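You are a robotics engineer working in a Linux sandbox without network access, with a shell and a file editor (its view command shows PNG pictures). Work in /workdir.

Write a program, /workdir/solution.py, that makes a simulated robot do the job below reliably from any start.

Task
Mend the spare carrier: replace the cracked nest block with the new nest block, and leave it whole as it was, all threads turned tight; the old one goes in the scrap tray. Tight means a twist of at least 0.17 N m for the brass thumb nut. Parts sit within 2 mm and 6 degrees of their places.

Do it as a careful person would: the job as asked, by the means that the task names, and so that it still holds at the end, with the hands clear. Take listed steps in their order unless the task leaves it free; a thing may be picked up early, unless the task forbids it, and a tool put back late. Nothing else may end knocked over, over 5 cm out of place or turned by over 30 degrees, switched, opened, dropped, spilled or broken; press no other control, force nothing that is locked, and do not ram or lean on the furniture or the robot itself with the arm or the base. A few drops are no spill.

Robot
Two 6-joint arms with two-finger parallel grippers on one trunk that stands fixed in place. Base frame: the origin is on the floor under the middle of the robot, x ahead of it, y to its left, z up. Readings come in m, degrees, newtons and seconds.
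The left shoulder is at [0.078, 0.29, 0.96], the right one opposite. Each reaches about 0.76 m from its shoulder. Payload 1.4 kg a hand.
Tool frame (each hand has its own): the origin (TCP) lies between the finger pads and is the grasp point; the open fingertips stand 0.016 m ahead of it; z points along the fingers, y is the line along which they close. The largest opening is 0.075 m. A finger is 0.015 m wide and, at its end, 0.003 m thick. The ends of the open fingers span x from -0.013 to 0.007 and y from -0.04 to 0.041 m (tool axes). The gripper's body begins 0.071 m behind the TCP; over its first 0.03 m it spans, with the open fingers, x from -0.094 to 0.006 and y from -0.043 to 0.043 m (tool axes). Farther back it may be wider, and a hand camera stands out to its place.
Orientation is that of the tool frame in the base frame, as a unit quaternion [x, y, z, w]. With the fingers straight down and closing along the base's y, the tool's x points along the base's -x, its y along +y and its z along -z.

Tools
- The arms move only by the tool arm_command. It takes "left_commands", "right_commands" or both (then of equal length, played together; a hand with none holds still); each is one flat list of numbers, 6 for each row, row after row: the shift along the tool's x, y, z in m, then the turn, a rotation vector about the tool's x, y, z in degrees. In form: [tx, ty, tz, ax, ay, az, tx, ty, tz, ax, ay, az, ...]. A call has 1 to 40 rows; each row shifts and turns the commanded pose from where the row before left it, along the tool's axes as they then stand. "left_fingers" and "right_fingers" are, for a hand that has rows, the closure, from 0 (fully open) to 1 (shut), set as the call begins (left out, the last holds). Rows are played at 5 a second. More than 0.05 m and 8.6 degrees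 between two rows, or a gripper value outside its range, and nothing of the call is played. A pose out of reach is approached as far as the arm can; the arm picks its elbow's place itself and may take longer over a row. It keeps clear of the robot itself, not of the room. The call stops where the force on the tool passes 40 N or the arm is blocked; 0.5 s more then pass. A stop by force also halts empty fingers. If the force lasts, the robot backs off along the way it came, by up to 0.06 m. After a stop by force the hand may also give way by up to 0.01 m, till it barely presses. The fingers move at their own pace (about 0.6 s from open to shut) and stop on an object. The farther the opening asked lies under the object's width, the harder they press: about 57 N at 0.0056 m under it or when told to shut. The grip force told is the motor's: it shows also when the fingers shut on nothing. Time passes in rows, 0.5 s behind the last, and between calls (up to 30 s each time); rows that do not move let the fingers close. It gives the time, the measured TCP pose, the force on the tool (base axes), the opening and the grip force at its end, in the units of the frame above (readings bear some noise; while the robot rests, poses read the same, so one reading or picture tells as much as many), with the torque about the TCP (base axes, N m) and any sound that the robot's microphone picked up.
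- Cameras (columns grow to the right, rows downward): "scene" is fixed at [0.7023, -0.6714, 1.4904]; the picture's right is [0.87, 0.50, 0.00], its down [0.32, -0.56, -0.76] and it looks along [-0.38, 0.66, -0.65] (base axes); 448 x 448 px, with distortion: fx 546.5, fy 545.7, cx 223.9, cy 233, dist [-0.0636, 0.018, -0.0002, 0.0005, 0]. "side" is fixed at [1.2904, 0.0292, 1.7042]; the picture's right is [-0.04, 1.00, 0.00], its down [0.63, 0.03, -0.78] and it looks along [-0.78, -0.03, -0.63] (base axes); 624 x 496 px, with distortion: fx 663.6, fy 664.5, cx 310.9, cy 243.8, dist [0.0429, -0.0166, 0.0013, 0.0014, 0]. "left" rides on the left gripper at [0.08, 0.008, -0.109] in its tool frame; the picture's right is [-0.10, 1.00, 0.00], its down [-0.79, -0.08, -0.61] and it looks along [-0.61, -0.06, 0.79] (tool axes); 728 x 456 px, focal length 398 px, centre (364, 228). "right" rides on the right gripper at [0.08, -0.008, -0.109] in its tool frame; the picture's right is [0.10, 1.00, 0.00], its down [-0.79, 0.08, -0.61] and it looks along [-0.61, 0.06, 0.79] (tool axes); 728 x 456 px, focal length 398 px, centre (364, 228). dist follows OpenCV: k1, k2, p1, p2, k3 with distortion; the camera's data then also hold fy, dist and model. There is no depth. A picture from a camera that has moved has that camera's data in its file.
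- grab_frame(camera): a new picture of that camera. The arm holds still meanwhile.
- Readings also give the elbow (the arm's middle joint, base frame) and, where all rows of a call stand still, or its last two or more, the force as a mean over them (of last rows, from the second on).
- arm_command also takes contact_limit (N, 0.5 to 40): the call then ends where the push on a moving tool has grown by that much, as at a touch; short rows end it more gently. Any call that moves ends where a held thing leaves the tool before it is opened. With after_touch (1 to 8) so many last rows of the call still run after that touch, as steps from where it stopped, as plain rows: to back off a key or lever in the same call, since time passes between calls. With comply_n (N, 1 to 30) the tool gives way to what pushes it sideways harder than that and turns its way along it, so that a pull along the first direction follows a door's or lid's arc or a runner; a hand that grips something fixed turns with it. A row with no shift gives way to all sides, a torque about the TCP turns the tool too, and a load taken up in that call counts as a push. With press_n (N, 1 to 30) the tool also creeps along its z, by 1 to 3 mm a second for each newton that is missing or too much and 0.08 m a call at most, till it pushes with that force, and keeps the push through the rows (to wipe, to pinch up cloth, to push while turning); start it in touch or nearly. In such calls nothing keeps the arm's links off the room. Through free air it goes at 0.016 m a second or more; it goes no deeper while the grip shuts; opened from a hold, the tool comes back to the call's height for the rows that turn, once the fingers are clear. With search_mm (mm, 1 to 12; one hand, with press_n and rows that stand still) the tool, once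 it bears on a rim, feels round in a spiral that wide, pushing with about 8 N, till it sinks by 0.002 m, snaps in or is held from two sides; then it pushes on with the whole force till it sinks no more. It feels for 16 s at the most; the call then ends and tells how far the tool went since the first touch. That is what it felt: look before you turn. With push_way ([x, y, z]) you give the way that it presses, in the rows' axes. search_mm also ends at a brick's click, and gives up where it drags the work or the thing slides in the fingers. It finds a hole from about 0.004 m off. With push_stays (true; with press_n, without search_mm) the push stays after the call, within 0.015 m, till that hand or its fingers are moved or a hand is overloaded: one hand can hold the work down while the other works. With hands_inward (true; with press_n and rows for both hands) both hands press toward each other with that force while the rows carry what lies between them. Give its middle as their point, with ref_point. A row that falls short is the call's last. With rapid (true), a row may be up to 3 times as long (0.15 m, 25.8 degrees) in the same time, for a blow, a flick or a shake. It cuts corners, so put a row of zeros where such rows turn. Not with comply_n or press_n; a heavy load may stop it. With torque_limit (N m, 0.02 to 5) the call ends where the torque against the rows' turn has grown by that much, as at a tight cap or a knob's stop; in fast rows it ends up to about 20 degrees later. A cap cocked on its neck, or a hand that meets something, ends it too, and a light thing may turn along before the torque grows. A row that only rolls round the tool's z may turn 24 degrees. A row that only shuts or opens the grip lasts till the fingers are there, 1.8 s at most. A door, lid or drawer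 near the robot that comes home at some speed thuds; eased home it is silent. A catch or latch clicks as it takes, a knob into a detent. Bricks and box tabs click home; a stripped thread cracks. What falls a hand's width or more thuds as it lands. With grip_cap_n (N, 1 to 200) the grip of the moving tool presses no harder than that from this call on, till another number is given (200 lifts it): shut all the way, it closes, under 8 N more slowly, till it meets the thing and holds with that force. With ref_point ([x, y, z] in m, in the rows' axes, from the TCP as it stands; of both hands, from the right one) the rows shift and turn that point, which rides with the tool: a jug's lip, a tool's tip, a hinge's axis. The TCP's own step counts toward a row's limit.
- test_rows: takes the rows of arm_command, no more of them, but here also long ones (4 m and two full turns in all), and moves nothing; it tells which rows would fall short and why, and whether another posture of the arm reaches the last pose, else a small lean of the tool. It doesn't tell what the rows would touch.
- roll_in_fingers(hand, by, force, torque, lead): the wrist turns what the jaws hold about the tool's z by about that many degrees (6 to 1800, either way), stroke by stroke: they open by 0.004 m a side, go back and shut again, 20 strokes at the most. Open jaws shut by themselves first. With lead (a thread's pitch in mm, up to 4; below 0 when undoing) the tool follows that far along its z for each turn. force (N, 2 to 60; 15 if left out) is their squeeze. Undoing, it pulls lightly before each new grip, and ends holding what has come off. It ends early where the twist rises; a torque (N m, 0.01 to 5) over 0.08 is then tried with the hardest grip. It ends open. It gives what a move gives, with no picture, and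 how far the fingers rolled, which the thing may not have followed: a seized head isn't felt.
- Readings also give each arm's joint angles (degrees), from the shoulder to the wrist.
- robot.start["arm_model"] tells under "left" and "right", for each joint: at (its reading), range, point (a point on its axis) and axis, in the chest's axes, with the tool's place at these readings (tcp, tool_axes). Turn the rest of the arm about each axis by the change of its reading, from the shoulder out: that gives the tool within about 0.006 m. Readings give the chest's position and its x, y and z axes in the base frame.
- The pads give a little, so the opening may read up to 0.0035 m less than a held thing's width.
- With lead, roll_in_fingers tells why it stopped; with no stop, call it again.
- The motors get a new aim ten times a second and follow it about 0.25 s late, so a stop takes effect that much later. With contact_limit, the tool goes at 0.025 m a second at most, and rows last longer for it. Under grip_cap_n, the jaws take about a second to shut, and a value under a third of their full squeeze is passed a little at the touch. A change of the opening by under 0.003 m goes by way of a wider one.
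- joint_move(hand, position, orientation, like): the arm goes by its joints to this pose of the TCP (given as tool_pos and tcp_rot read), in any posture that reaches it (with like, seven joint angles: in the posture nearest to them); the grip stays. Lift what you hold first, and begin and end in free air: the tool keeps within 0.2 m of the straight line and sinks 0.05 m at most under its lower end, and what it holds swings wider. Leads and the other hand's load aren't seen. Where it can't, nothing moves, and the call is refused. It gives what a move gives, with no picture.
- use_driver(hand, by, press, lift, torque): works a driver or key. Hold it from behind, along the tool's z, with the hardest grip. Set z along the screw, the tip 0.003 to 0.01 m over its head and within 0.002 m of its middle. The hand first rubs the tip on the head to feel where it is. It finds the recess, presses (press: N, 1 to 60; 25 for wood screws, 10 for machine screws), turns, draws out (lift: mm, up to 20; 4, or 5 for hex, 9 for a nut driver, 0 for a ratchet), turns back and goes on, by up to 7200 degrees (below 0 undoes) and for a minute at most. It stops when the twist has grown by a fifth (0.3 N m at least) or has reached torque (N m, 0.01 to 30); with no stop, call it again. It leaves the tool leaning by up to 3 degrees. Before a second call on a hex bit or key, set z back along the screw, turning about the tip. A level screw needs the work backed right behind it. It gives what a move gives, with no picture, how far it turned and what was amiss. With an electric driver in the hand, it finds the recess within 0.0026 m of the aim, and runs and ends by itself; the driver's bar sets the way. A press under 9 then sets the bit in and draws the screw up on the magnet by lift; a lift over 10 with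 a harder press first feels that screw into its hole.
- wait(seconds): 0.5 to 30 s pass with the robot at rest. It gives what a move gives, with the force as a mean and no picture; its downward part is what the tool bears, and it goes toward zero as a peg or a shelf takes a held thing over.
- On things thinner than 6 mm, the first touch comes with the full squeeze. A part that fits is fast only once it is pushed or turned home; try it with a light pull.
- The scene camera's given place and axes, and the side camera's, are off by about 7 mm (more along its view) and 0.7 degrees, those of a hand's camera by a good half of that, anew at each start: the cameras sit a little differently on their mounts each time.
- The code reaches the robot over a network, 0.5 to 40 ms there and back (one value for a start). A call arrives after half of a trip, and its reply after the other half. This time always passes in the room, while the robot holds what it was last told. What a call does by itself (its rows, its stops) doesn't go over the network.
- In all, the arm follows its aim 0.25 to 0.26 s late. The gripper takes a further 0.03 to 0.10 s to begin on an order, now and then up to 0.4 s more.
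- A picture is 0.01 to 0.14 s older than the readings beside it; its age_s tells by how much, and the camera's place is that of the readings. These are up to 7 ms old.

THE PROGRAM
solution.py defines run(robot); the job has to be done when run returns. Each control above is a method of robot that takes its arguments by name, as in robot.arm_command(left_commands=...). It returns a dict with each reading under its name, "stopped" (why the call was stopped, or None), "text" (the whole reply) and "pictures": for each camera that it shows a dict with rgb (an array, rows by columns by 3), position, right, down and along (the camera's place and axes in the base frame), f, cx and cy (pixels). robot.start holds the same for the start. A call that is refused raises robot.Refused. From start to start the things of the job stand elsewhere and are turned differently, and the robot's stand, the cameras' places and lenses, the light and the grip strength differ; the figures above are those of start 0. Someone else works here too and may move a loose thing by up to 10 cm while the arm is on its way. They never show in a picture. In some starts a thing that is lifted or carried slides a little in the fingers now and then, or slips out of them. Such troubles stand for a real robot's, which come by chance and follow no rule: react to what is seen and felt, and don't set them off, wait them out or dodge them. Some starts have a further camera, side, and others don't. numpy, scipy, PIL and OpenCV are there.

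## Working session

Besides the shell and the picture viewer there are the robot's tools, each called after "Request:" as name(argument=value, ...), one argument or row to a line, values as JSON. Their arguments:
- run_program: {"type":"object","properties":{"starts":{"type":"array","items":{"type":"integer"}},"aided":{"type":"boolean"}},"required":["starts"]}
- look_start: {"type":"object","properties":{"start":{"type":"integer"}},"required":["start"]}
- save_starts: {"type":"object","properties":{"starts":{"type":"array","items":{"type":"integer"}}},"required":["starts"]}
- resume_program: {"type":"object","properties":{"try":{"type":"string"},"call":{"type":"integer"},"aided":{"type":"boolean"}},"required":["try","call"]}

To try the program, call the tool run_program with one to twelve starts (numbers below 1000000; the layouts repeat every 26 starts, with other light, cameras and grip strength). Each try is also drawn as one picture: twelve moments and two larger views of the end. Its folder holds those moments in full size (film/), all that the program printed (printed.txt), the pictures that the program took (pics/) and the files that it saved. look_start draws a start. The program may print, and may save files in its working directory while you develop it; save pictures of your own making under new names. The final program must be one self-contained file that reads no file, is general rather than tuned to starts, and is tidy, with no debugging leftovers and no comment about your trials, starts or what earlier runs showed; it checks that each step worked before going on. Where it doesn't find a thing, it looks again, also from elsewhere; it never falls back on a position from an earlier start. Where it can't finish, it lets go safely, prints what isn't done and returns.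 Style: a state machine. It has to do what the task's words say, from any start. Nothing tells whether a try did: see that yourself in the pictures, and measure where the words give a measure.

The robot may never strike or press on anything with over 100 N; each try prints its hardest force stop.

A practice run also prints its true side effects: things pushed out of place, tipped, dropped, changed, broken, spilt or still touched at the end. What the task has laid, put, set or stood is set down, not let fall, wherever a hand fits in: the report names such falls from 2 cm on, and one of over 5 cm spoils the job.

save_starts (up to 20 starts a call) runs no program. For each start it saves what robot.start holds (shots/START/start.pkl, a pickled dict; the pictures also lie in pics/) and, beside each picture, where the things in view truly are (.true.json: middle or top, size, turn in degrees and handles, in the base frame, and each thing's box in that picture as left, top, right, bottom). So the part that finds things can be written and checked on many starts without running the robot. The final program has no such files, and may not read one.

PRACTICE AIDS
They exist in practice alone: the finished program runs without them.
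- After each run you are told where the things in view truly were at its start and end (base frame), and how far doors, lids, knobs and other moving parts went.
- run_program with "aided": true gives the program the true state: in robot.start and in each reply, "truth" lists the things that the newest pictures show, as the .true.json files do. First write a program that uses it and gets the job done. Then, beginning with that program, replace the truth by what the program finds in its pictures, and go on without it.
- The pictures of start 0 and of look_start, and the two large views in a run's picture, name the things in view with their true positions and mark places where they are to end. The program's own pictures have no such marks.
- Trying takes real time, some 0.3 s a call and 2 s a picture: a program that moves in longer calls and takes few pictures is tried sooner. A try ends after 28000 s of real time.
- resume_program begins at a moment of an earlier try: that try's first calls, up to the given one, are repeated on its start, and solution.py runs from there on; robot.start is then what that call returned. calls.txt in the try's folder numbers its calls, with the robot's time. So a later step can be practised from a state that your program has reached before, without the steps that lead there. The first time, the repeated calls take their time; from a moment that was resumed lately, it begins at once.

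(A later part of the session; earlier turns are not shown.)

View /workdir/runs/038_start232/film.png

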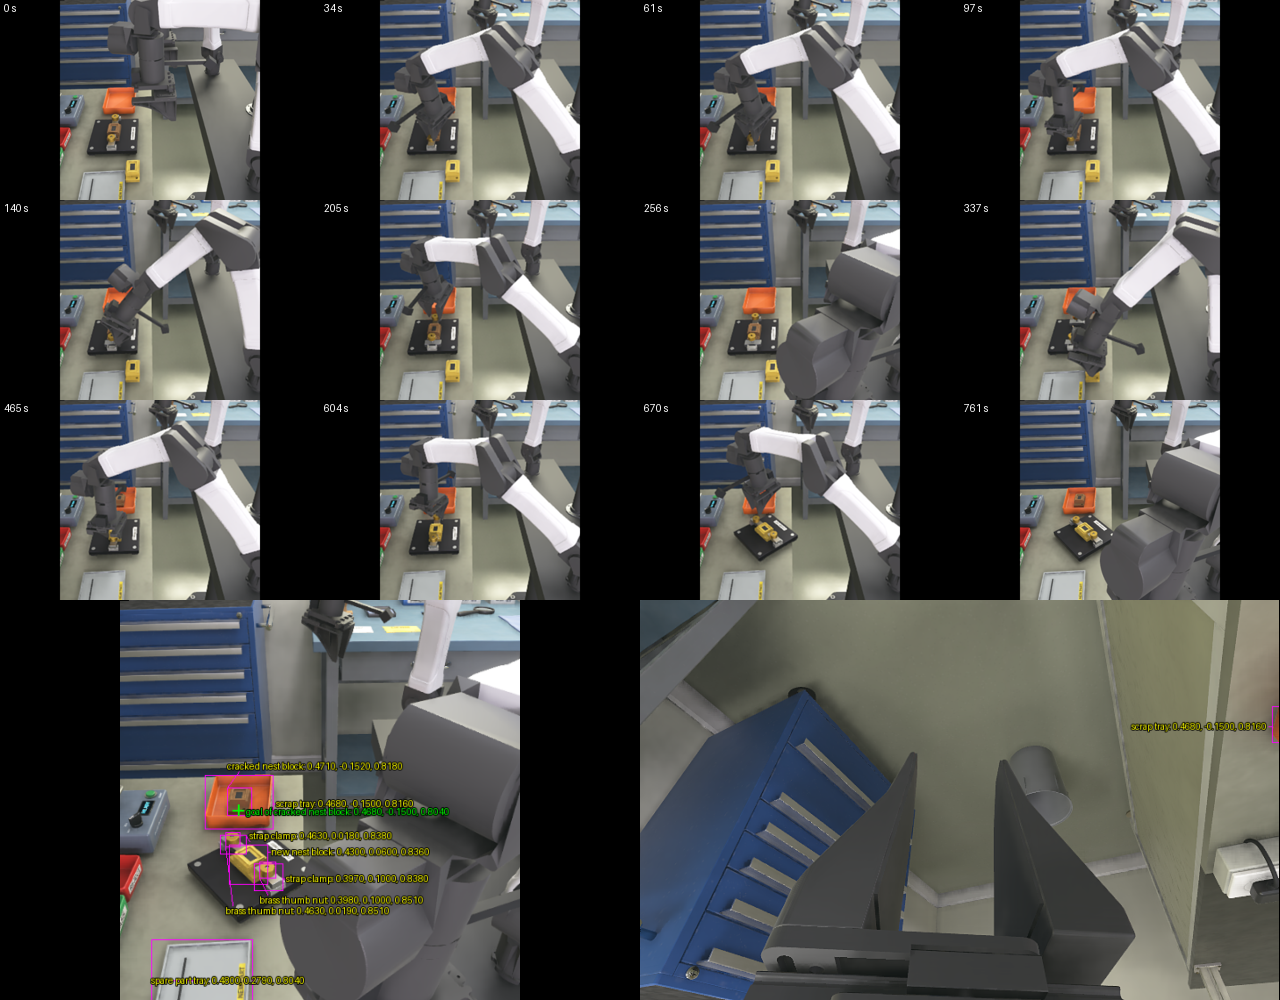

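```bash
cd /workdir; awk '$4=="grab_frame"{printf "%s@%s ",$1,$2}' runs/038_start232/calls.txt | tr ' ' '\n' | tail -75 | tr '\n' ' '; echo; ls runs/038_start232/pics | grep png | tail -75 | tr '\n' ' '; cat runs/038_start232/printed.txt | head -3; cat dev/grid.py
```

```text
162@250.6 166@259.4 169@263.6 171@265.3 173@266.6 176@269.0 178@270.7 180@272.5 182@274.0 184@277.2 194@285.9 195@286.2 196@286.6 199@291.7 207@297.4 212@302.8 214@308.9 221@318.6 222@319.2 226@329.7 229@332.9 232@334.9 236@340.8 240@346.0 248@353.6 252@356.3 254@358.6 260@364.7 263@367.3 265@369.7 269@372.4 273@376.0 275@378.1 277@379.9 279@382.8 287@389.7 290@395.2 292@398.1 294@401.0 306@413.2 311@422.1 316@431.0 321@440.0 329@451.5 335@461.5 340@470.6 346@480.2 353@489.4 389@532.7 394@542.1 397@544.8 400@546.8 404@550.6 406@552.7 408@554.5 410@557.4 415@562.2 420@573.5 422@576.4 424@579.3 435@591.1 440@600.1 450@613.0 457@623.3 463@633.2 469@643.0 475@652.4 483@667.8 487@674.6 489@677.5 491@680.4 498@689.2 504@698.2 540@742.1 545@751.9 
192_left.png 197_right.png 200_right.png 202_right.png 204_right.png 207_right.png 210_right.png 212_right.png 214_right.png 216_right.png 227_right.png 228_scene.png 229_side.png 232_right.png 240_right.png 246_right.png 248_right.png 255_right.png 256_scene.png 260_left.png 263_left.png 266_left.png 271_left.png 275_left.png 283_left.png 288_left.png 290_left.png 296_left.png 299_left.png 301_left.png 305_left.png 310_left.png 312_left.png 314_left.png 316_left.png 324_left.png 328_left.png 330_left.png 332_left.png 344_left.png 350_left.png 355_left.png 361_left.png 369_left.png 375_left.png 381_left.png 387_left.png 395_left.png 432_left.png 437_right.png 441_right.png 444_right.png 448_right.png 450_right.png 452_right.png 454_right.png 459_right.png 465_left.png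 467_left.png 469_left.png 480_left.png 485_left.png 496_left.png 503_left.png 509_left.png 516_left.png 522_left.png 530_left.png 535_left.png 537_left.png 539_left.png 546_left.png 552_left.png 589_left.png 595_right.png tighten: the fingers shut to 20 mm, not on the nut
tighten: the carrier has moved
inspect: a strap clamp is out of reach
import sys,cv2,numpy as np,os
# grid.py ncols scale [crop x0,y0,x1,y1 | -] files...
n=int(sys.argv[1]); sc=float(sys.argv[2]); crop=sys.argv[3]
ims=[]
for f in sys.argv[4:]:
    im=cv2.imread(f)
    if crop!='-':
        x0,y0,x1,y1=map(int,crop.split(',')); im=im[y0:y1,x0:x1]
    im=cv2.resize(im,None,fx=sc,fy=sc,interpolation=cv2.INTER_CUBIC if sc>1 else cv2.INTER_AREA)
    cv2.putText(im,os.path.basename(f)[:-4],(5,16),0,0.5,(0,255,255),1); ims.append(im)
H=max(i.shape[0] for i in ims);W=max(i.shape[1] for i in ims)
rows=(len(ims)+n-1)//n
M=np.zeros((rows*H,n*W,3),np.uint8)
for k,i in enumerate(ims): M[k//n*H:k//n*H+i.shape[0],k%n*W:k%n*W+i.shape[1]]=i
cv2.imwrite('/workdir/dev/m.png',M)
```

```bash
cd /workdir; ls runs | tail -15; sed -n 455,495p runs/038_start232/calls.txt | cut -c1-400; cat runs/038_start232/printed.txt | tail -30
```

```text
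036_start230
036_start231
037_start240
038_start232
038_start233
038_start5202
038_start5203
038_start5205
038_start5208
038_start5211
038_start5214
038_start5216
038_start5218
038_start5221
038_start5222
455 622.4 s arm_command
456 623.3 s arm_command
457 623.3 s grab_frame
458 626.5 s arm_command
459 627.8 s arm_command
460 631.1 s arm_command
461 631.8 s arm_command
462 633.1 s arm_command
463 633.2 s grab_frame
464 636.3 s arm_command
465 637.6 s arm_command
466 641.0 s arm_command
467 641.7 s arm_command
468 643.0 s arm_command
469 643.0 s grab_frame
470 646.1 s arm_command
471 646.9 s arm_command
472 648.2 s arm_command
473 651.5 s arm_command
474 652.4 s arm_command
475 652.4 s grab_frame
476 655.6 s arm_command
477 656.3 s arm_command
478 657.8 s arm_command
479 658.7 s arm_command
480 660.0 s arm_command
481 663.5 s arm_command
482 667.8 s arm_command
483 667.8 s grab_frame
484 670.2 s arm_command
485 673.0 s arm_command
486 674.6 s arm_command
487 674.6 s grab_frame
488 677.5 s arm_command
489 677.5 s grab_frame
490 680.4 s arm_command
491 680.4 s grab_frame
492 681.3 s arm_command
493 682.1 s arm_command
494 683.4 s arm_command
495 684.9 s arm_command
tighten: the fingers shut to 20 mm, not on the nut
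tighten: the carrier has moved
inspect: a strap clamp is out of reach
inspect: a strap clamp is out of reach
inspect: a strap clamp is out of reach
inspect: a strap clamp is out of reach
inspect: a strap clamp is out of reach
inspect: a strap clamp is out of reach
Not done: clamp it and tighten the nuts.
```

```bash
cd /workdir; wc -l solution.py dev/core.py dev/job.py; cat dev/job.py
```

```text
  1694 solution.py
   741 dev/core.py
   947 dev/job.py
  3382 total
from core import *


# ---------------------------------------------------------------- what is known of the bench

BLOCK_FACES = [(x, y, 24) for x in (-18, -11, 11, 18) for y in (-18, -9, 0, 9, 18)]
LEANS = [(pitch, 0) for pitch in (-34, -17, 17, 34)] + [(0, roll) for roll in (-42, -28, -14, 14, 28, 42)]
TRAY_FLOOR = [(x, y, 4) for x in (-45, 0, 45) for y in (-58, -29, 0, 29, 58)]
TRAY_FLOOR_HEIGHT = 4.0
OLD, NEW = 'brown', 'yellow'


def forward_of(pose, direction=0.0):
    """The pose of a thing that looks the same when turned by half a turn, with its x nearer to the direction."""
    return pose if abs(wrap(heading(pose) - direction)) <= 90 else pose @ at(yaw=180)


class Bench:
    """Finds the things in pictures, and keeps the poses of the carrier and its parts."""

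    def __init__(self, robot):
        self.robot = robot
        self.cameras = [name for name in ('scene', 'side') if name in robot.start['pictures']]
        self.carrier, self.known = None, {}
        self.parts = {'block': (BLOCK, np.eye(4))}
        for end in (1, -1):
            self.parts['strap', end] = STRAP, at(0, end * STUD, STRAP_FOOT)
            self.parts['nut', end] = NUT, at(0, end * STUD, STRAP_TOP)
        self.unsure = set()

    def overviews(self):
        for name in self.cameras:
            yield View(self.robot.grab_frame(camera=name)['pictures'][name])

    def solids(self, but=None):
        """The carrier and its parts as they stand, for hiding what lies behind them."""
        parts = [(shape, self.carrier @ pose) for name, (shape, pose) in self.parts.items() if name != but]
        return [(CARRIER, self.carrier)] + parts

    def assembly(self):
        """The outline of the carrier with those parts whose place is certain."""
        shape = Outline([(CARRIER, np.eye(4))] + [part for name, part in self.parts.items() if name not in self.unsure])
        shape.parts += [self.parts[name] for name in self.unsure if name in self.parts]
        return shape

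    def spot_carrier(self, view):
        """The carrier anywhere in a picture, starting from patches that may be a nut or the old block."""
        shape = self.assembly()
        seeds = [(place, (-STUD, STUD)) for place in view.patches('yellow', PLATE + 0.03, 700)[:6]]
        seeds += [(place, (0,)) for place in view.patches(OLD, PLATE + 0.02, 2400)[:3]]
        for place, shifts in seeds:
            poses = [level(place, PLATE, yaw) @ at(y=y) for yaw in range(-90, 90, 5) for y in shifts]
            pose, share, count = view.match(shape, poses, 12, spread(10, 8, 2, 3))
            if share > 0.55 and count > 200:
                return pose
        return None

    def see(self, arm, view=None, held=()):
        """A picture from the hand, by which the carrier's pose and the arm's errors are put right."""
        view, shape, pose = view or arm.look(), self.assembly(), None
        known = self.known.get(arm.hand)
        if known is not None:
            pose, share, count = self.carrier_near(view, known, held)
        if known is None or share < 0.55 or count < 80:
            near = self.carrier if known is None else known
            poses = [near @ at(z=z, yaw=yaw) for yaw in range(-12, 13, 3) for z in (-15, -5, 5, 15)]
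            pose, share, count = view.match(shape, poses, 46, spread(20, 15, 4, 5), held)
            if share < 0.55 or count < 120:
                pose = self.spot_carrier(view)
        if pose is None:
            self.known.pop(arm.hand, None)
            raise Trouble('the carrier is not where it was last seen')
        return self.placed(arm, view, pose)

    def glance(self, arm):
        """The same from a hand that holds part of the carrier, and is so low that it may not make it out."""
        view = arm.look()
        pose, share, count = self.carrier_near(view, self.known[arm.hand])
        return self.placed(arm, view, pose) if share >= 0.55 and count >= 80 else view

    def carrier_near(self, view, known, held=()):
        return view.match(self.assembly(), [known @ at(z=z) for z in (-3, 0, 3)], 7, spread(5, 4, 1, 1.5), held)

    def placed(self, arm, view, pose):
        """Takes note of the carrier's pose in a view, and gives the view with its own pose put right."""
        known = self.known.get(arm.hand)
        moved = known is None or (np.abs(offset(pose, known))[[0, 1, 5]] > (6, 6, 2.5)).any()
        if moved and known is not None:
            self.known.clear()
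        self.carrier = self.known[arm.hand] = arm.learn(levelled(pose, PLATE) if moved else known, pose, moved)
        if known is not None and (np.abs(offset(pose, known))[[0, 1, 5]] > (25, 25, 12)).any():
            raise Trouble('the carrier has moved')
        view.pose = self.carrier @ inv(pose) @ view.pose
        return view

    def nut_rise(self, view, end):
        """How far (mm) a nut stands above its seat, or None if its outline is too faint."""
        others = self.solids(('nut', end))
        poses = [self.carrier @ at(0, end * STUD, STRAP_TOP + rise) for rise in np.arange(-1, 9, 0.5)]
        start = view.search(NUT, poses, blur=1, others=others)[0]
        pose, share, count = view.fit(NUT, start, spread(0.1, 3, 0.1, 0.01), (3, 2, 2), others)
        if share < 0.5 or count < 25:
            return None
        height = offset(pose, self.carrier)[2]
        self.parts['nut', end] = NUT, at(0, end * STUD, height)
        return height - STRAP_TOP

    def fit_strap(self, view, end, states, blur):
        """Fits of a strap, begun from the likeliest of some angles and heights: share, count, angle, height."""
        others = self.solids(('strap', end))
        poses = [self.carrier @ self.strap_pose(end, *state) for state in states]
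        for start in view.search(STRAP, poses, blur=blur, others=others, keep=5):
            pose, share, count = view.fit(STRAP, start, spread(0.4, 1.5, 1.5, 3), (2 * blur, blur + 1, 2, 2), others)
            local = inv(self.carrier) @ pose
            yield share, count, wrap(end * heading(local) - 60, 180) + 60, local[2, 3] / MM

    def strap_state(self, view, end):
        """How far (degrees) a strap's heel is swung toward the robot, and its height (mm) over the plate."""
        states = [(angle, height) for angle in range(-30, 150, 2) for height in self.strap_rests(angle)]
        share, count, angle, height = max(self.fit_strap(view, end, states, 2), key=lambda fit: fit[0] * fit[1] ** 0.5)
        if share < 0.5 or count < 25:
            raise Trouble('a strap clamp is not seen on its stud')
        self.parts['strap', end] = STRAP, self.strap_pose(end, angle, height)
        return angle, height

    def held_strap_height(self, view, end, angle, height):
        """The height of a strap that the fingers hold near an angle and a height; that height if they hide it."""
        states = [(angle + turn, height + rise) for turn in range(-6, 7, 2) for rise in range(-4, 5)]
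        share, count, _, seen = max(self.fit_strap(view, end, states, 1))
        return seen if share > 0.5 and count >= 15 else height

    @staticmethod
    def strap_rests(angle):
        """The heights at which a strap may lie: on its support, on the support's lugs, or on the plate."""
        return [height for height, low, high in ((10, -8, 8), (14, -30, -2), (14, 2, 80), (0, 70, 110),
                                                 (10, 70, 80), (14, 100, 150)) if low <= angle <= high]

    @staticmethod
    def strap_pose(end, angle, height):
        """A strap's pose on the carrier, with y toward its heel."""
        return at(0, end * STUD, height, end * angle + (0 if end > 0 else 180))

    def block_near(self, view, colour, poses, reach, sigma, least=0.52):
        pose, share, count = view.match(BLOCK, poses, reach, sigma, self.solids('block'))
        return pose if share > least and count > 60 and view.share_of(colour, pose, BLOCK_FACES) > 0.5 else None

    def spot_block(self, view, colour, near=None):
        """A loose block anywhere in a picture: standing on the bench, in a tray or on the carrier, or else leaning."""
        places = view.patches(colour, TABLE + 0.02, 4200)[:5]
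        if near is not None:
            places = sorted(places + [near[:2, 3]], key=lambda place: np.linalg.norm(place - near[:2, 3]))
        standing = [at(z=z, yaw=yaw) for yaw in range(-90, 90, 6) for z in (3, 14, 25)]
        leaning = [at(0, 0, z, yaw, *lean) @ at(z=-14) for yaw in range(-90, 90, 8) for z in (24, 36) for lean in LEANS]
        sigma = spread(10, 10, 6, 4)
        return first(self.block_near(view, colour, [level(place, TABLE) @ pose for pose in poses], 24, sigma, least)
                     for poses, least in ((standing, 0.7), (standing + leaning, 0.52)) for place in places)

    def tray_near(self, view, poses, reach, others=()):
        pose, share, count = view.match(TRAY, poses, reach, spread(10, 3, 1, 3), self.solids() + list(others))
        found = share > 0.36 and count > 40 and view.share_of('orange', pose, TRAY_FLOOR, others) > 0.5
        return levelled(pose, TABLE) if found else None

    def spot_tray(self, view):
        return first(self.tray_near(view, [level(place, TABLE, yaw) for yaw in range(-90, 90, 4)], 20)
                     for place in view.patches('orange', TABLE + 0.02, 21000)[:2])


# ---------------------------------------------------------------- the job

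LOOSE = 5.3         # mm that a nut is undone: the strap clears its lugs and the nut stays on the thread
PITCH = 1.0         # mm of a nut's thread
TIGHT = 0.17        # N m
NUT_GRIP, UNDO_GRIP, STRAP_GRIP, BLOCK_GRIP = 30.0, 45.0, 55.0, 50.0
SWUNG = 89.0        # degrees that a strap is swung to free the block
CARRY = 16.5        # mm over the plate at which a block passes above the pins and below the loosened nuts
OVER_TRAY = 39.0    # mm over the scrap tray's floor at which a block passes above its rim
LANE = -55.0        # x of the free strip along the front of the plate
HOVER = 58.0        # mm over the plate at which the fingertips clear everything on the carrier
ROOM = 5.0          # degrees that every joint keeps from its limit
OWN_HAND = {1: 'left', -1: 'right'}


class Nut:
    """A thumb nut's height over its seat: its turns are counted, and pictures check the count."""

    def __init__(self):
        self.rise, self.tight, self.excess = 0.0, True, np.zeros(3)

    def turned(self, angle):
        self.rise += angle / 360 * PITCH

    def seen(self, rise):
        """Pictures overrule the count only as far as two of the last three differ from it beyond their own error."""
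        if rise is None:
            return
        self.excess = np.r_[self.excess[1:], rise - self.rise]
        change = np.median(self.excess) - np.clip(np.median(self.excess), -0.5, 1.1)
        self.rise, self.excess = self.rise + change, self.excess - change


class Job:
    """The state machine. Each state looks first, does one step, checks it and names the next state."""
    TRIES = 6
    CARRYING = 'scrap', 'seat', 'hand_over'

    def __init__(self, robot):
        self.robot, self.bench = robot, Bench(robot)
        self.arms = {hand: Arm(robot, hand) for hand in ('left', 'right')}
        self.arm, self.parked = self.arms['left'], set()
        self.nuts, self.end, self.wanted = {1: Nut(), -1: Nut()}, 1, OLD
        self.block, self.tray, self.in_hand = None, None, None
        self.left_to_do = ['free the cracked block', 'put it in the scrap tray', 'seat the new block',
                           'clamp it and tighten the nuts']
        self.state, self.visits = 'survey', Counter()

    def run(self):
        while self.state != 'finish':
            self.step()
        self.guarded(self.let_go)
        for arm in self.arms.values():
            self.guarded(self.park, arm)
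        print('Not done: %s.' % '; '.join(self.left_to_do) if self.left_to_do else 'The carrier is mended.')

    def step(self):
        key = self.state, self.end, self.wanted
        self.visits[key] += 1
        try:
            self.state = getattr(self, self.state)() if self.visits[key] <= self.TRIES else self.give_up()
        except (Trouble, self.robot.Refused) as trouble:
            print('%s: %s' % (key[0], trouble))
            if self.state in self.CARRYING and self.holds_block() and self.visits[key] % 2:
                return
            self.guarded(self.let_go)
            self.guarded(self.back_off, self.arm)
            if self.arm.astray:
                self.guarded(self.park, self.arm)
            if self.state in self.CARRYING:
                self.state = 'pick'

    def give_up(self):
        """A cracked block that is off the carrier but cannot be got into the tray does not hold up the rest."""
        if self.wanted == OLD and 'block' not in self.bench.parts and self.in_hand is None:
            self.wanted, self.block = NEW, None
            return 'pick'
        return 'finish'

    def guarded(self, action, *arguments):
        for _ in range(2):
            try:
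                return action(*arguments)
            except (Trouble, self.robot.Refused) as trouble:
                print('%s: %s' % (action.__name__, trouble))

    def done(self, step):
        if step in self.left_to_do:
            self.left_to_do.remove(step)

    # ------------------------------------------------------------ getting about

    @property
    def carrier(self):
        return self.bench.known.get(self.arm.hand, self.bench.carrier)

    @property
    def nut(self):
        return self.nuts[self.end]

    def holds_block(self):
        return self.in_hand is not None and self.arm.gripping and 40 < self.arm.opening < 46.5

    def let_go(self):
        """Sets a held block down on whatever lies below it, and frees the fingers."""
        arm = self.arm
        if self.holds_block():
            for _ in range(12):
                before = arm.pose
                arm.move(lifted(before, -9), pace=3)
                if before[2, 3] - arm.pose[2, 3] < 3 * MM:
                    break
            self.block = arm.pose @ self.in_hand
        self.in_hand = None
        if arm.gripping:
            arm.jaws(arm.opening + (4 if arm.opening < 21 else 12))

    @staticmethod
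    def back_off(arm):
        """Lifts a hand that is low till it clears the things on the bench."""
        rise = (PLATE - arm.pose[2, 3]) / MM + HOVER + FINGERTIP
        if rise > 5 and arm.posture(lifted(arm.pose, rise)) is not None:
            arm.move(lifted(arm.pose, rise), pace=10)
        elif rise > 5:
            arm.follow([arm.raised(arm.joints, arm.pose[2, 3] + rise * MM * part / 6) for part in range(1, 7)])

    def park(self, arm):
        if arm.hand not in self.parked:
            side = 1 if arm.hand == 'left' else -1
            self.back_off(arm)
            arm.travel(grip_pose(250, 470 * side, 1000, 30 * side, 12))
            self.parked.add(arm.hand)
            if arm.astray:
                self.guarded(arm.anchor)
< truncated lines 306-652 >
...------------------------ the straps

    def heel_pose(self, grasp, angle, height):
        """The fingers across a strap's heel, leaning outward so that they keep off the nut."""
        strap = self.carrier @ Bench.strap_pose(self.end, angle, height)
        return strap @ grip_pose(0, grasp.out, grasp.up, -90, grasp.pitch)

    def plan_heel(self):
        for least in (15, ROOM):
            for pitch in (38, 42, 34):
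                grasp = SimpleNamespace(pitch=pitch, out=17.2, up=12.6)
                if self.arm.room(*[self.heel_pose(grasp, angle, z) for angle in (0, 45, 90) for z in (0, 40)]) > least:
                    return grasp
        raise Trouble('a strap clamp is out of reach')

    def swing(self, goal, rest):
        """Takes a strap by its heel, lifts it against the nut, swings it to an angle and lays it down."""
        bench, end = self.bench, self.end
        arm = self.use(OWN_HAND[end])
        grasp = self.plan_heel()
        bench.unsure.add(('strap', end))
        arm.jaws(33)
        angle = wrap(end * heading(bench.parts['strap', end][1]) - 60, 180) + 60
        for _ in range(3):
            arm.travel(self.heel_pose(grasp, angle, 40))
            view, before = bench.see(arm), angle
            angle, height = bench.strap_state(view, end)
            if abs(angle - before) < 15:
                break
        if not self.lies(angle, height, goal, rest):
            top = STRAP_FOOT + self.nut.rise
            self.take_heel(grasp, angle, min(bench.strap_rests(angle) or [height], key=lambda z: abs(z - height)))
            self.turn_heel(grasp, angle, goal, self.lift_heel(grasp, angle, top))
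            self.lay_heel(grasp, goal, rest, top)
            arm.jaws(33)
            if arm.opening < 29:
                arm.jaws(22)
            arm.move(self.heel_pose(grasp, goal, max(rest, 4) + 10) @ at(z=-8), self.heel_pose(grasp, goal, 40), pace=8)
            angle, height = bench.strap_state(bench.see(arm), end)
        if not self.lies(angle, height, goal, rest):
            raise Trouble('the strap lies at %.0f degrees and %.0f mm, not at %.0f and %.0f' % (angle, height, goal, rest))

    @staticmethod
    def lies(angle, height, goal, rest):
        return abs(angle - goal) < (3.8 if rest else 7) and abs(height - rest) < 2

    def take_heel(self, grasp, angle, height):
        """Grips a strap: above the support's lugs, or on the plate as deep as the lug beside it allows."""
        arm, low = self.arm, height < 5
        if low:
            grasp.out, grasp.up = 20.5, 10.8
        for short in (16, 6):
            near = self.heel_pose(grasp, angle, height) @ at(z=-short)
            arm.move(near, pace=8)
            arm.settle(near, 1.8, 1.5, 4, near[:3, 2])
            self.bench.see(arm)
        grip = self.heel_pose(grasp, angle, height)
        if low:
            arm.move(grip, grip @ at(z=4), pace=3)
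            arm.move(arm.pose)
        else:
            arm.move(grip, pace=3)
            arm.settle(grip, 2.0, 0.9, 5)
        if arm.miss(grip)[:3] @ grip[:3, 2] > (4.5 if low else 2.5) * MM:
            raise Trouble('the fingers do not get down beside the strap')
        arm.jaws(0, STRAP_GRIP)
        self.check_heel()
        self.bench.glance(arm)
        strap = self.carrier @ Bench.strap_pose(self.end, angle, height)
        grasp.out, grasp.up = offset(arm.pose @ at(-1, 0, FINGERTIP), strap)[1:3]

    def check_heel(self):
        if not 16.5 < self.arm.opening < 21:
            raise Trouble('the fingers are %.0f mm apart, not on the strap' % self.arm.opening)

    def heel_height(self, grasp, angle):
        """The held strap's height over the plate, going by the hand."""
        return -self.arm.miss(self.heel_pose(grasp, angle, 0))[2] / MM

    def lift_heel(self, grasp, angle, top):
        """Draws the strap up against the nut; gives the height to aim at for keeping it there."""
        for pull in (7, 11, 15):
            self.arm.move(self.heel_pose(grasp, angle, top + pull), pace=4)
            self.check_heel()
            view = self.bench.see(self.arm)
            if self.bench.held_strap_height(view, self.end, angle, min(top, self.heel_height(grasp, angle))) > top - 1.2:
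                return top + pull
        raise Trouble('the strap does not rise to the nut')

    def turn_heel(self, grasp, angle, goal, height):
        """Swings the lifted strap; where its heel first passes a lug, a picture shows if it has caught."""
        lug = 16 if goal > angle else 66
        for stop in (lug, goal) if min(angle, goal) + 5 < lug < max(angle, goal) - 5 else (goal,):
            before = heading(self.carrier)
            turn = np.linspace(angle, stop, int(abs(stop - angle) / 7) + 2)[1:]
            self.arm.move(*[self.heel_pose(grasp, step, height) for step in turn])
            self.check_heel()
            self.bench.see(self.arm)
            if abs(wrap(heading(self.carrier) - before)) > 5:
                raise Trouble('the carrier turns with the strap')
            angle = stop

    def lay_heel(self, grasp, angle, rest, top):
        """Lowers the strap into its support, rocking it where it stays on a lug; or else
        toward the plate, as far as the fingers have room to open."""
        arm = self.arm
        arm.settle(self.heel_pose(grasp, angle, top - 0.5), 1.2, 2.5, 3)
        if not rest:
            lowest = self.heel_pose(grasp, angle, np.clip(20 - grasp.up, 4, 10))
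            arm.move(lowest, pace=4)
            arm.settle(lowest, 2, 2, 3)
            return
        for rock in (0, 4, -4, 8, -8):
            arm.move(self.heel_pose(grasp, angle + rock, rest - 3), pace=4)
            if rock:
                arm.move(self.heel_pose(grasp, angle, rest - 3), pace=4)
            if self.heel_height(grasp, angle) < rest + 2:
                break
        arm.settle(self.heel_pose(grasp, angle, rest), 1.2, 3, 2)

    # ------------------------------------------------------------ the blocks

    @staticmethod
    def block_grip(block, pitch):
        """The fingers on the two ends of a block's raised middle."""
        return block @ grip_pose(3, 0, 18, 0, pitch)

    def over(self, block, pitch):
        return self.block_grip(levelled(block, PLATE + (HOVER - 18) * MM), pitch)

    def in_tray(self, block):
        """Whether a block stands on the scrap tray's floor, rather than leaning on its rim."""
        x, y, z = offset(block, self.tray)[:3]
        return abs(x) < 48 and abs(y) < 60 and z < 18 and tilt(block) < 10

    def seated(self, block):
        miss = offset(forward_of(block, heading(self.carrier)), self.carrier)
        return (np.abs(miss) < (1.5, 1.5, 1.5, 2, 2.5, 2.5)).all()

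    def find_tray(self):
        """Finds the scrap tray, with the arms out of the way if need be."""
        bench = self.bench
        self.tray = first(bench.spot_tray(view) for view in bench.overviews())
        if self.tray is None and self.in_hand is None:
            for arm in self.arms.values():
                self.park(arm)
            self.tray = first(bench.spot_tray(view) for views in (bench.overviews(), self.sweep()) for view in views)
        if self.tray is None:
            if self.in_hand is not None:
                self.carry(*self.route(self.carrier @ at(LANE, 0, CARRY)))
            raise Trouble('the scrap tray is not to be seen')

    def find_block(self):
        """Finds a loose block: where it was last, else by the fixed cameras, else by looking along the bench."""
        bench, last, self.block = self.bench, self.block, None
        for views in (None, bench.overviews(), self.cleared(), self.sweep()):
            rough = last if views is None else first(bench.spot_block(view, self.wanted) for view in views)
            if rough is not None:
                self.use(min(self.arms, key=lambda hand: np.linalg.norm(self.arms[hand].chain.points[0, :2] - rough[:2, 3])))
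                self.view_from_above(rough)
                self.block = bench.spot_block(self.arm.look(), self.wanted, rough)
                if self.block is not None:
                    return
        raise Trouble('the %s block is not to be seen' % self.wanted)

    def cleared(self):
        """Pictures from the fixed cameras with both arms out of the way."""
        for arm in self.arms.values():
            self.park(arm)
        yield from self.bench.overviews()

    def see_block(self):
        """The block's pose afresh, from the hand above it."""
        bench, arm = self.bench, self.arm
        if 'block' in bench.parts:
            bench.see(arm)
            return self.carrier @ bench.parts['block'][1]
        view = arm.look()
        poses = [self.block @ at(z=z, yaw=yaw) for z in (-4, 0, 4) for yaw in (-6, -3, 0, 3, 6)]
        pose = bench.block_near(view, self.wanted, poses, 16, spread(8, 4, 2, 4))
        if pose is None:
            raise Trouble('the block is no longer where it was')
        return levelled(pose, pose[2, 3]) if tilt(pose) < 4 else pose

    def spot_in_tray(self, arm, in_hand, least):
        """Where in the scrap tray the arm can best set the block down with its joints so far from their limits, or None."""
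        spots = []
        for x, y in ((0, 0), (-8, 0), (0, 20), (0, -20), (-8, 20), (-8, -20)):
            for yaw in range(-75, 76, 15):
                spot = level(apply(forward_of(self.tray), (x * MM, y * MM, 0))[:2], TABLE + TRAY_FLOOR_HEIGHT * MM, yaw)
                room = arm.room(*[lifted(spot, z) @ inv(in_hand) for z in (0, 55)])
                if room > least:
                    spots.append((min(room, 18) - 0.3 * abs(x) - 0.1 * abs(y) - 0.03 * abs(yaw), len(spots), spot))
        return max(spots)[2] if spots else None

    def place_in_tray(self):
        spot = self.spot_in_tray(self.arm, self.in_hand, 1.0)
        if spot is None:
            raise Trouble('the scrap tray is out of reach')
        return spot

    def plan_pick(self):
        """The hand, its pitch and its heading for taking the block, and whether it gets to the goal with it."""
        plans = []
        for hand, arm in self.arms.items():
            carrier = self.bench.known.get(hand, self.bench.carrier)
            for block in (self.block, self.block @ at(yaw=180)):
                for pitch in (28, 33, 38):
                    grip = self.block_grip(block, pitch)
                    room = arm.room(grip, self.over(block, pitch))
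                    camera = offset(grip @ arm.mount, carrier)
                    if room < ROOM or camera[2] < 75 and np.hypot(camera[0], abs(camera[1]) - STUD) < 55:
                        continue
                    in_hand = inv(grip) @ block
                    if self.wanted == OLD:
                        direct = self.spot_in_tray(arm, in_hand, ROOM) is not None
                    else:
                        direct = arm.room(*[carrier @ at(z=z) @ inv(in_hand) for z in (0, 38)]) > ROOM
                    worth = 100 * direct + min(room, 15) - pitch + 5 * (hand == self.arm.hand) - 0.05 * abs(heading(block))
                    plans.append((worth, hand, pitch, heading(block), direct))
        if not plans:
            raise Trouble('the block is out of reach')
        return max(plans)[1:]

    def route(self, goal):
        """Poses for a held block that lead to a goal round the front of the nuts, or else over them."""
        start = self.arm.pose @ self.in_hand
        (x0, y0), (x1, y1) = offset(start, self.carrier)[:2], offset(goal, self.carrier)[:2]
        above, turn = levelled(start, max(start[2, 3], goal[2, 3])), heading(self.carrier)
        if min(abs(y0), abs(y1)) > 115 and y0 * y1 > 0:
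            return [above, goal]
        if abs(x0) < 45 and abs(y0) < 15:
            above = self.carrier @ at(x0, 0, CARRY)
        elif x0 > LANE + 15 and abs(y0) < 100:
            return [levelled(start, PLATE + 0.05), levelled(goal, PLATE + 0.05), goal]
        entry = level(apply(self.carrier, (LANE * MM, np.clip(y0, -125, 125) * MM, 0))[:2], above[2, 3], turn)
        leave = level(apply(self.carrier, (LANE * MM, np.clip(y1, -100, 100) * MM, 0))[:2], goal[2, 3], turn)
        return [above, entry, leave, goal]

    def carry(self, *poses, pace=14.0):
        """Moves the held block through poses, and checks that it is still held."""
        arm = self.arm
        try:
            arm.move(*[pose @ inv(self.in_hand) for pose in poses], pace=pace)
        finally:
            self.block = arm.pose @ self.in_hand
        if not self.holds_block():
            raise Trouble('the block has slipped out of the fingers')

    def hold_at(self, pose, within):
        """Brings the held block to a pose on the carrier; from too low down it goes up first."""
        goal, held = self.carrier @ pose, self.arm.pose @ self.in_hand
        x, y, z = offset(held, goal)[:3]
        self.carry(*[lifted(held, 2 - z)] * bool(z < -1.5 and np.hypot(x, y) > 3), goal, pace=6)
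        self.arm.settle(goal @ inv(self.in_hand), within, 1.2)

    def measure_in_hand(self, view):
        """Finds how the block sits in the fingers, where it may have slid or tipped."""
        tool = self.arm.pose
        held = tool @ self.in_hand
        pinch = inv(held) @ tool @ at(z=8)
        poses = [held @ pinch @ at(pitch=pitch) @ inv(pinch) @ at(z=z) for pitch in range(-21, 22, 3) for z in range(-12, 4, 3)]
        sigma = np.r_[np.array([4, 1.0, 4]) * MM, np.radians([1.5, 6, 1.5])]
        pose, share, count = view.match(BLOCK, poses, 6, sigma)
        if share < 0.45 or count < 40:
            raise Trouble('the block is not seen in the fingers')
        self.in_hand = inv(view.pose @ inv(self.arm.mount)) @ pose

    def see_held(self):
        view = self.arm.look()
        self.measure_in_hand(view)
        self.bench.see(self.arm, view, [(BLOCK, self.arm.pose @ self.in_hand)])

    def press_home(self):
        """Lowers the block from just over the pins, circling a little if it does not sink; tells if it is down."""
        for radius in (0, 1.2, 2.4):
            circle = [at(radius * np.cos(a), radius * np.sin(a), 2) for a in np.arange(8 * (radius > 0)) * np.pi / 4]
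            self.carry(*[self.carrier @ pose for pose in circle + [at(z=-3)]], pace=2.5)
            if offset(self.block, self.carrier)[2] < 3:
                self.see_held()
                miss = offset(self.arm.pose @ self.in_hand, self.carrier)
                if miss[2] < 2 and np.abs(miss[3:5]).max() < 3:
                    return True
        return False

    def set_down(self, spot):
        """Presses the block lightly on to what bears it, lets go and lifts the hand clear."""
        arm = self.arm
        self.carry(lifted(spot, -3), pace=3)
        arm.move(arm.pose)
        arm.jaws(57)
        self.in_hand = None
        arm.move(lifted(arm.pose, 20), pace=7)
        if arm.room(arm.pose @ at(z=-45)) > ROOM:
            arm.move(arm.pose @ at(z=-45))
        self.back_off(arm)


def run(robot):
    Job(robot).run()
```

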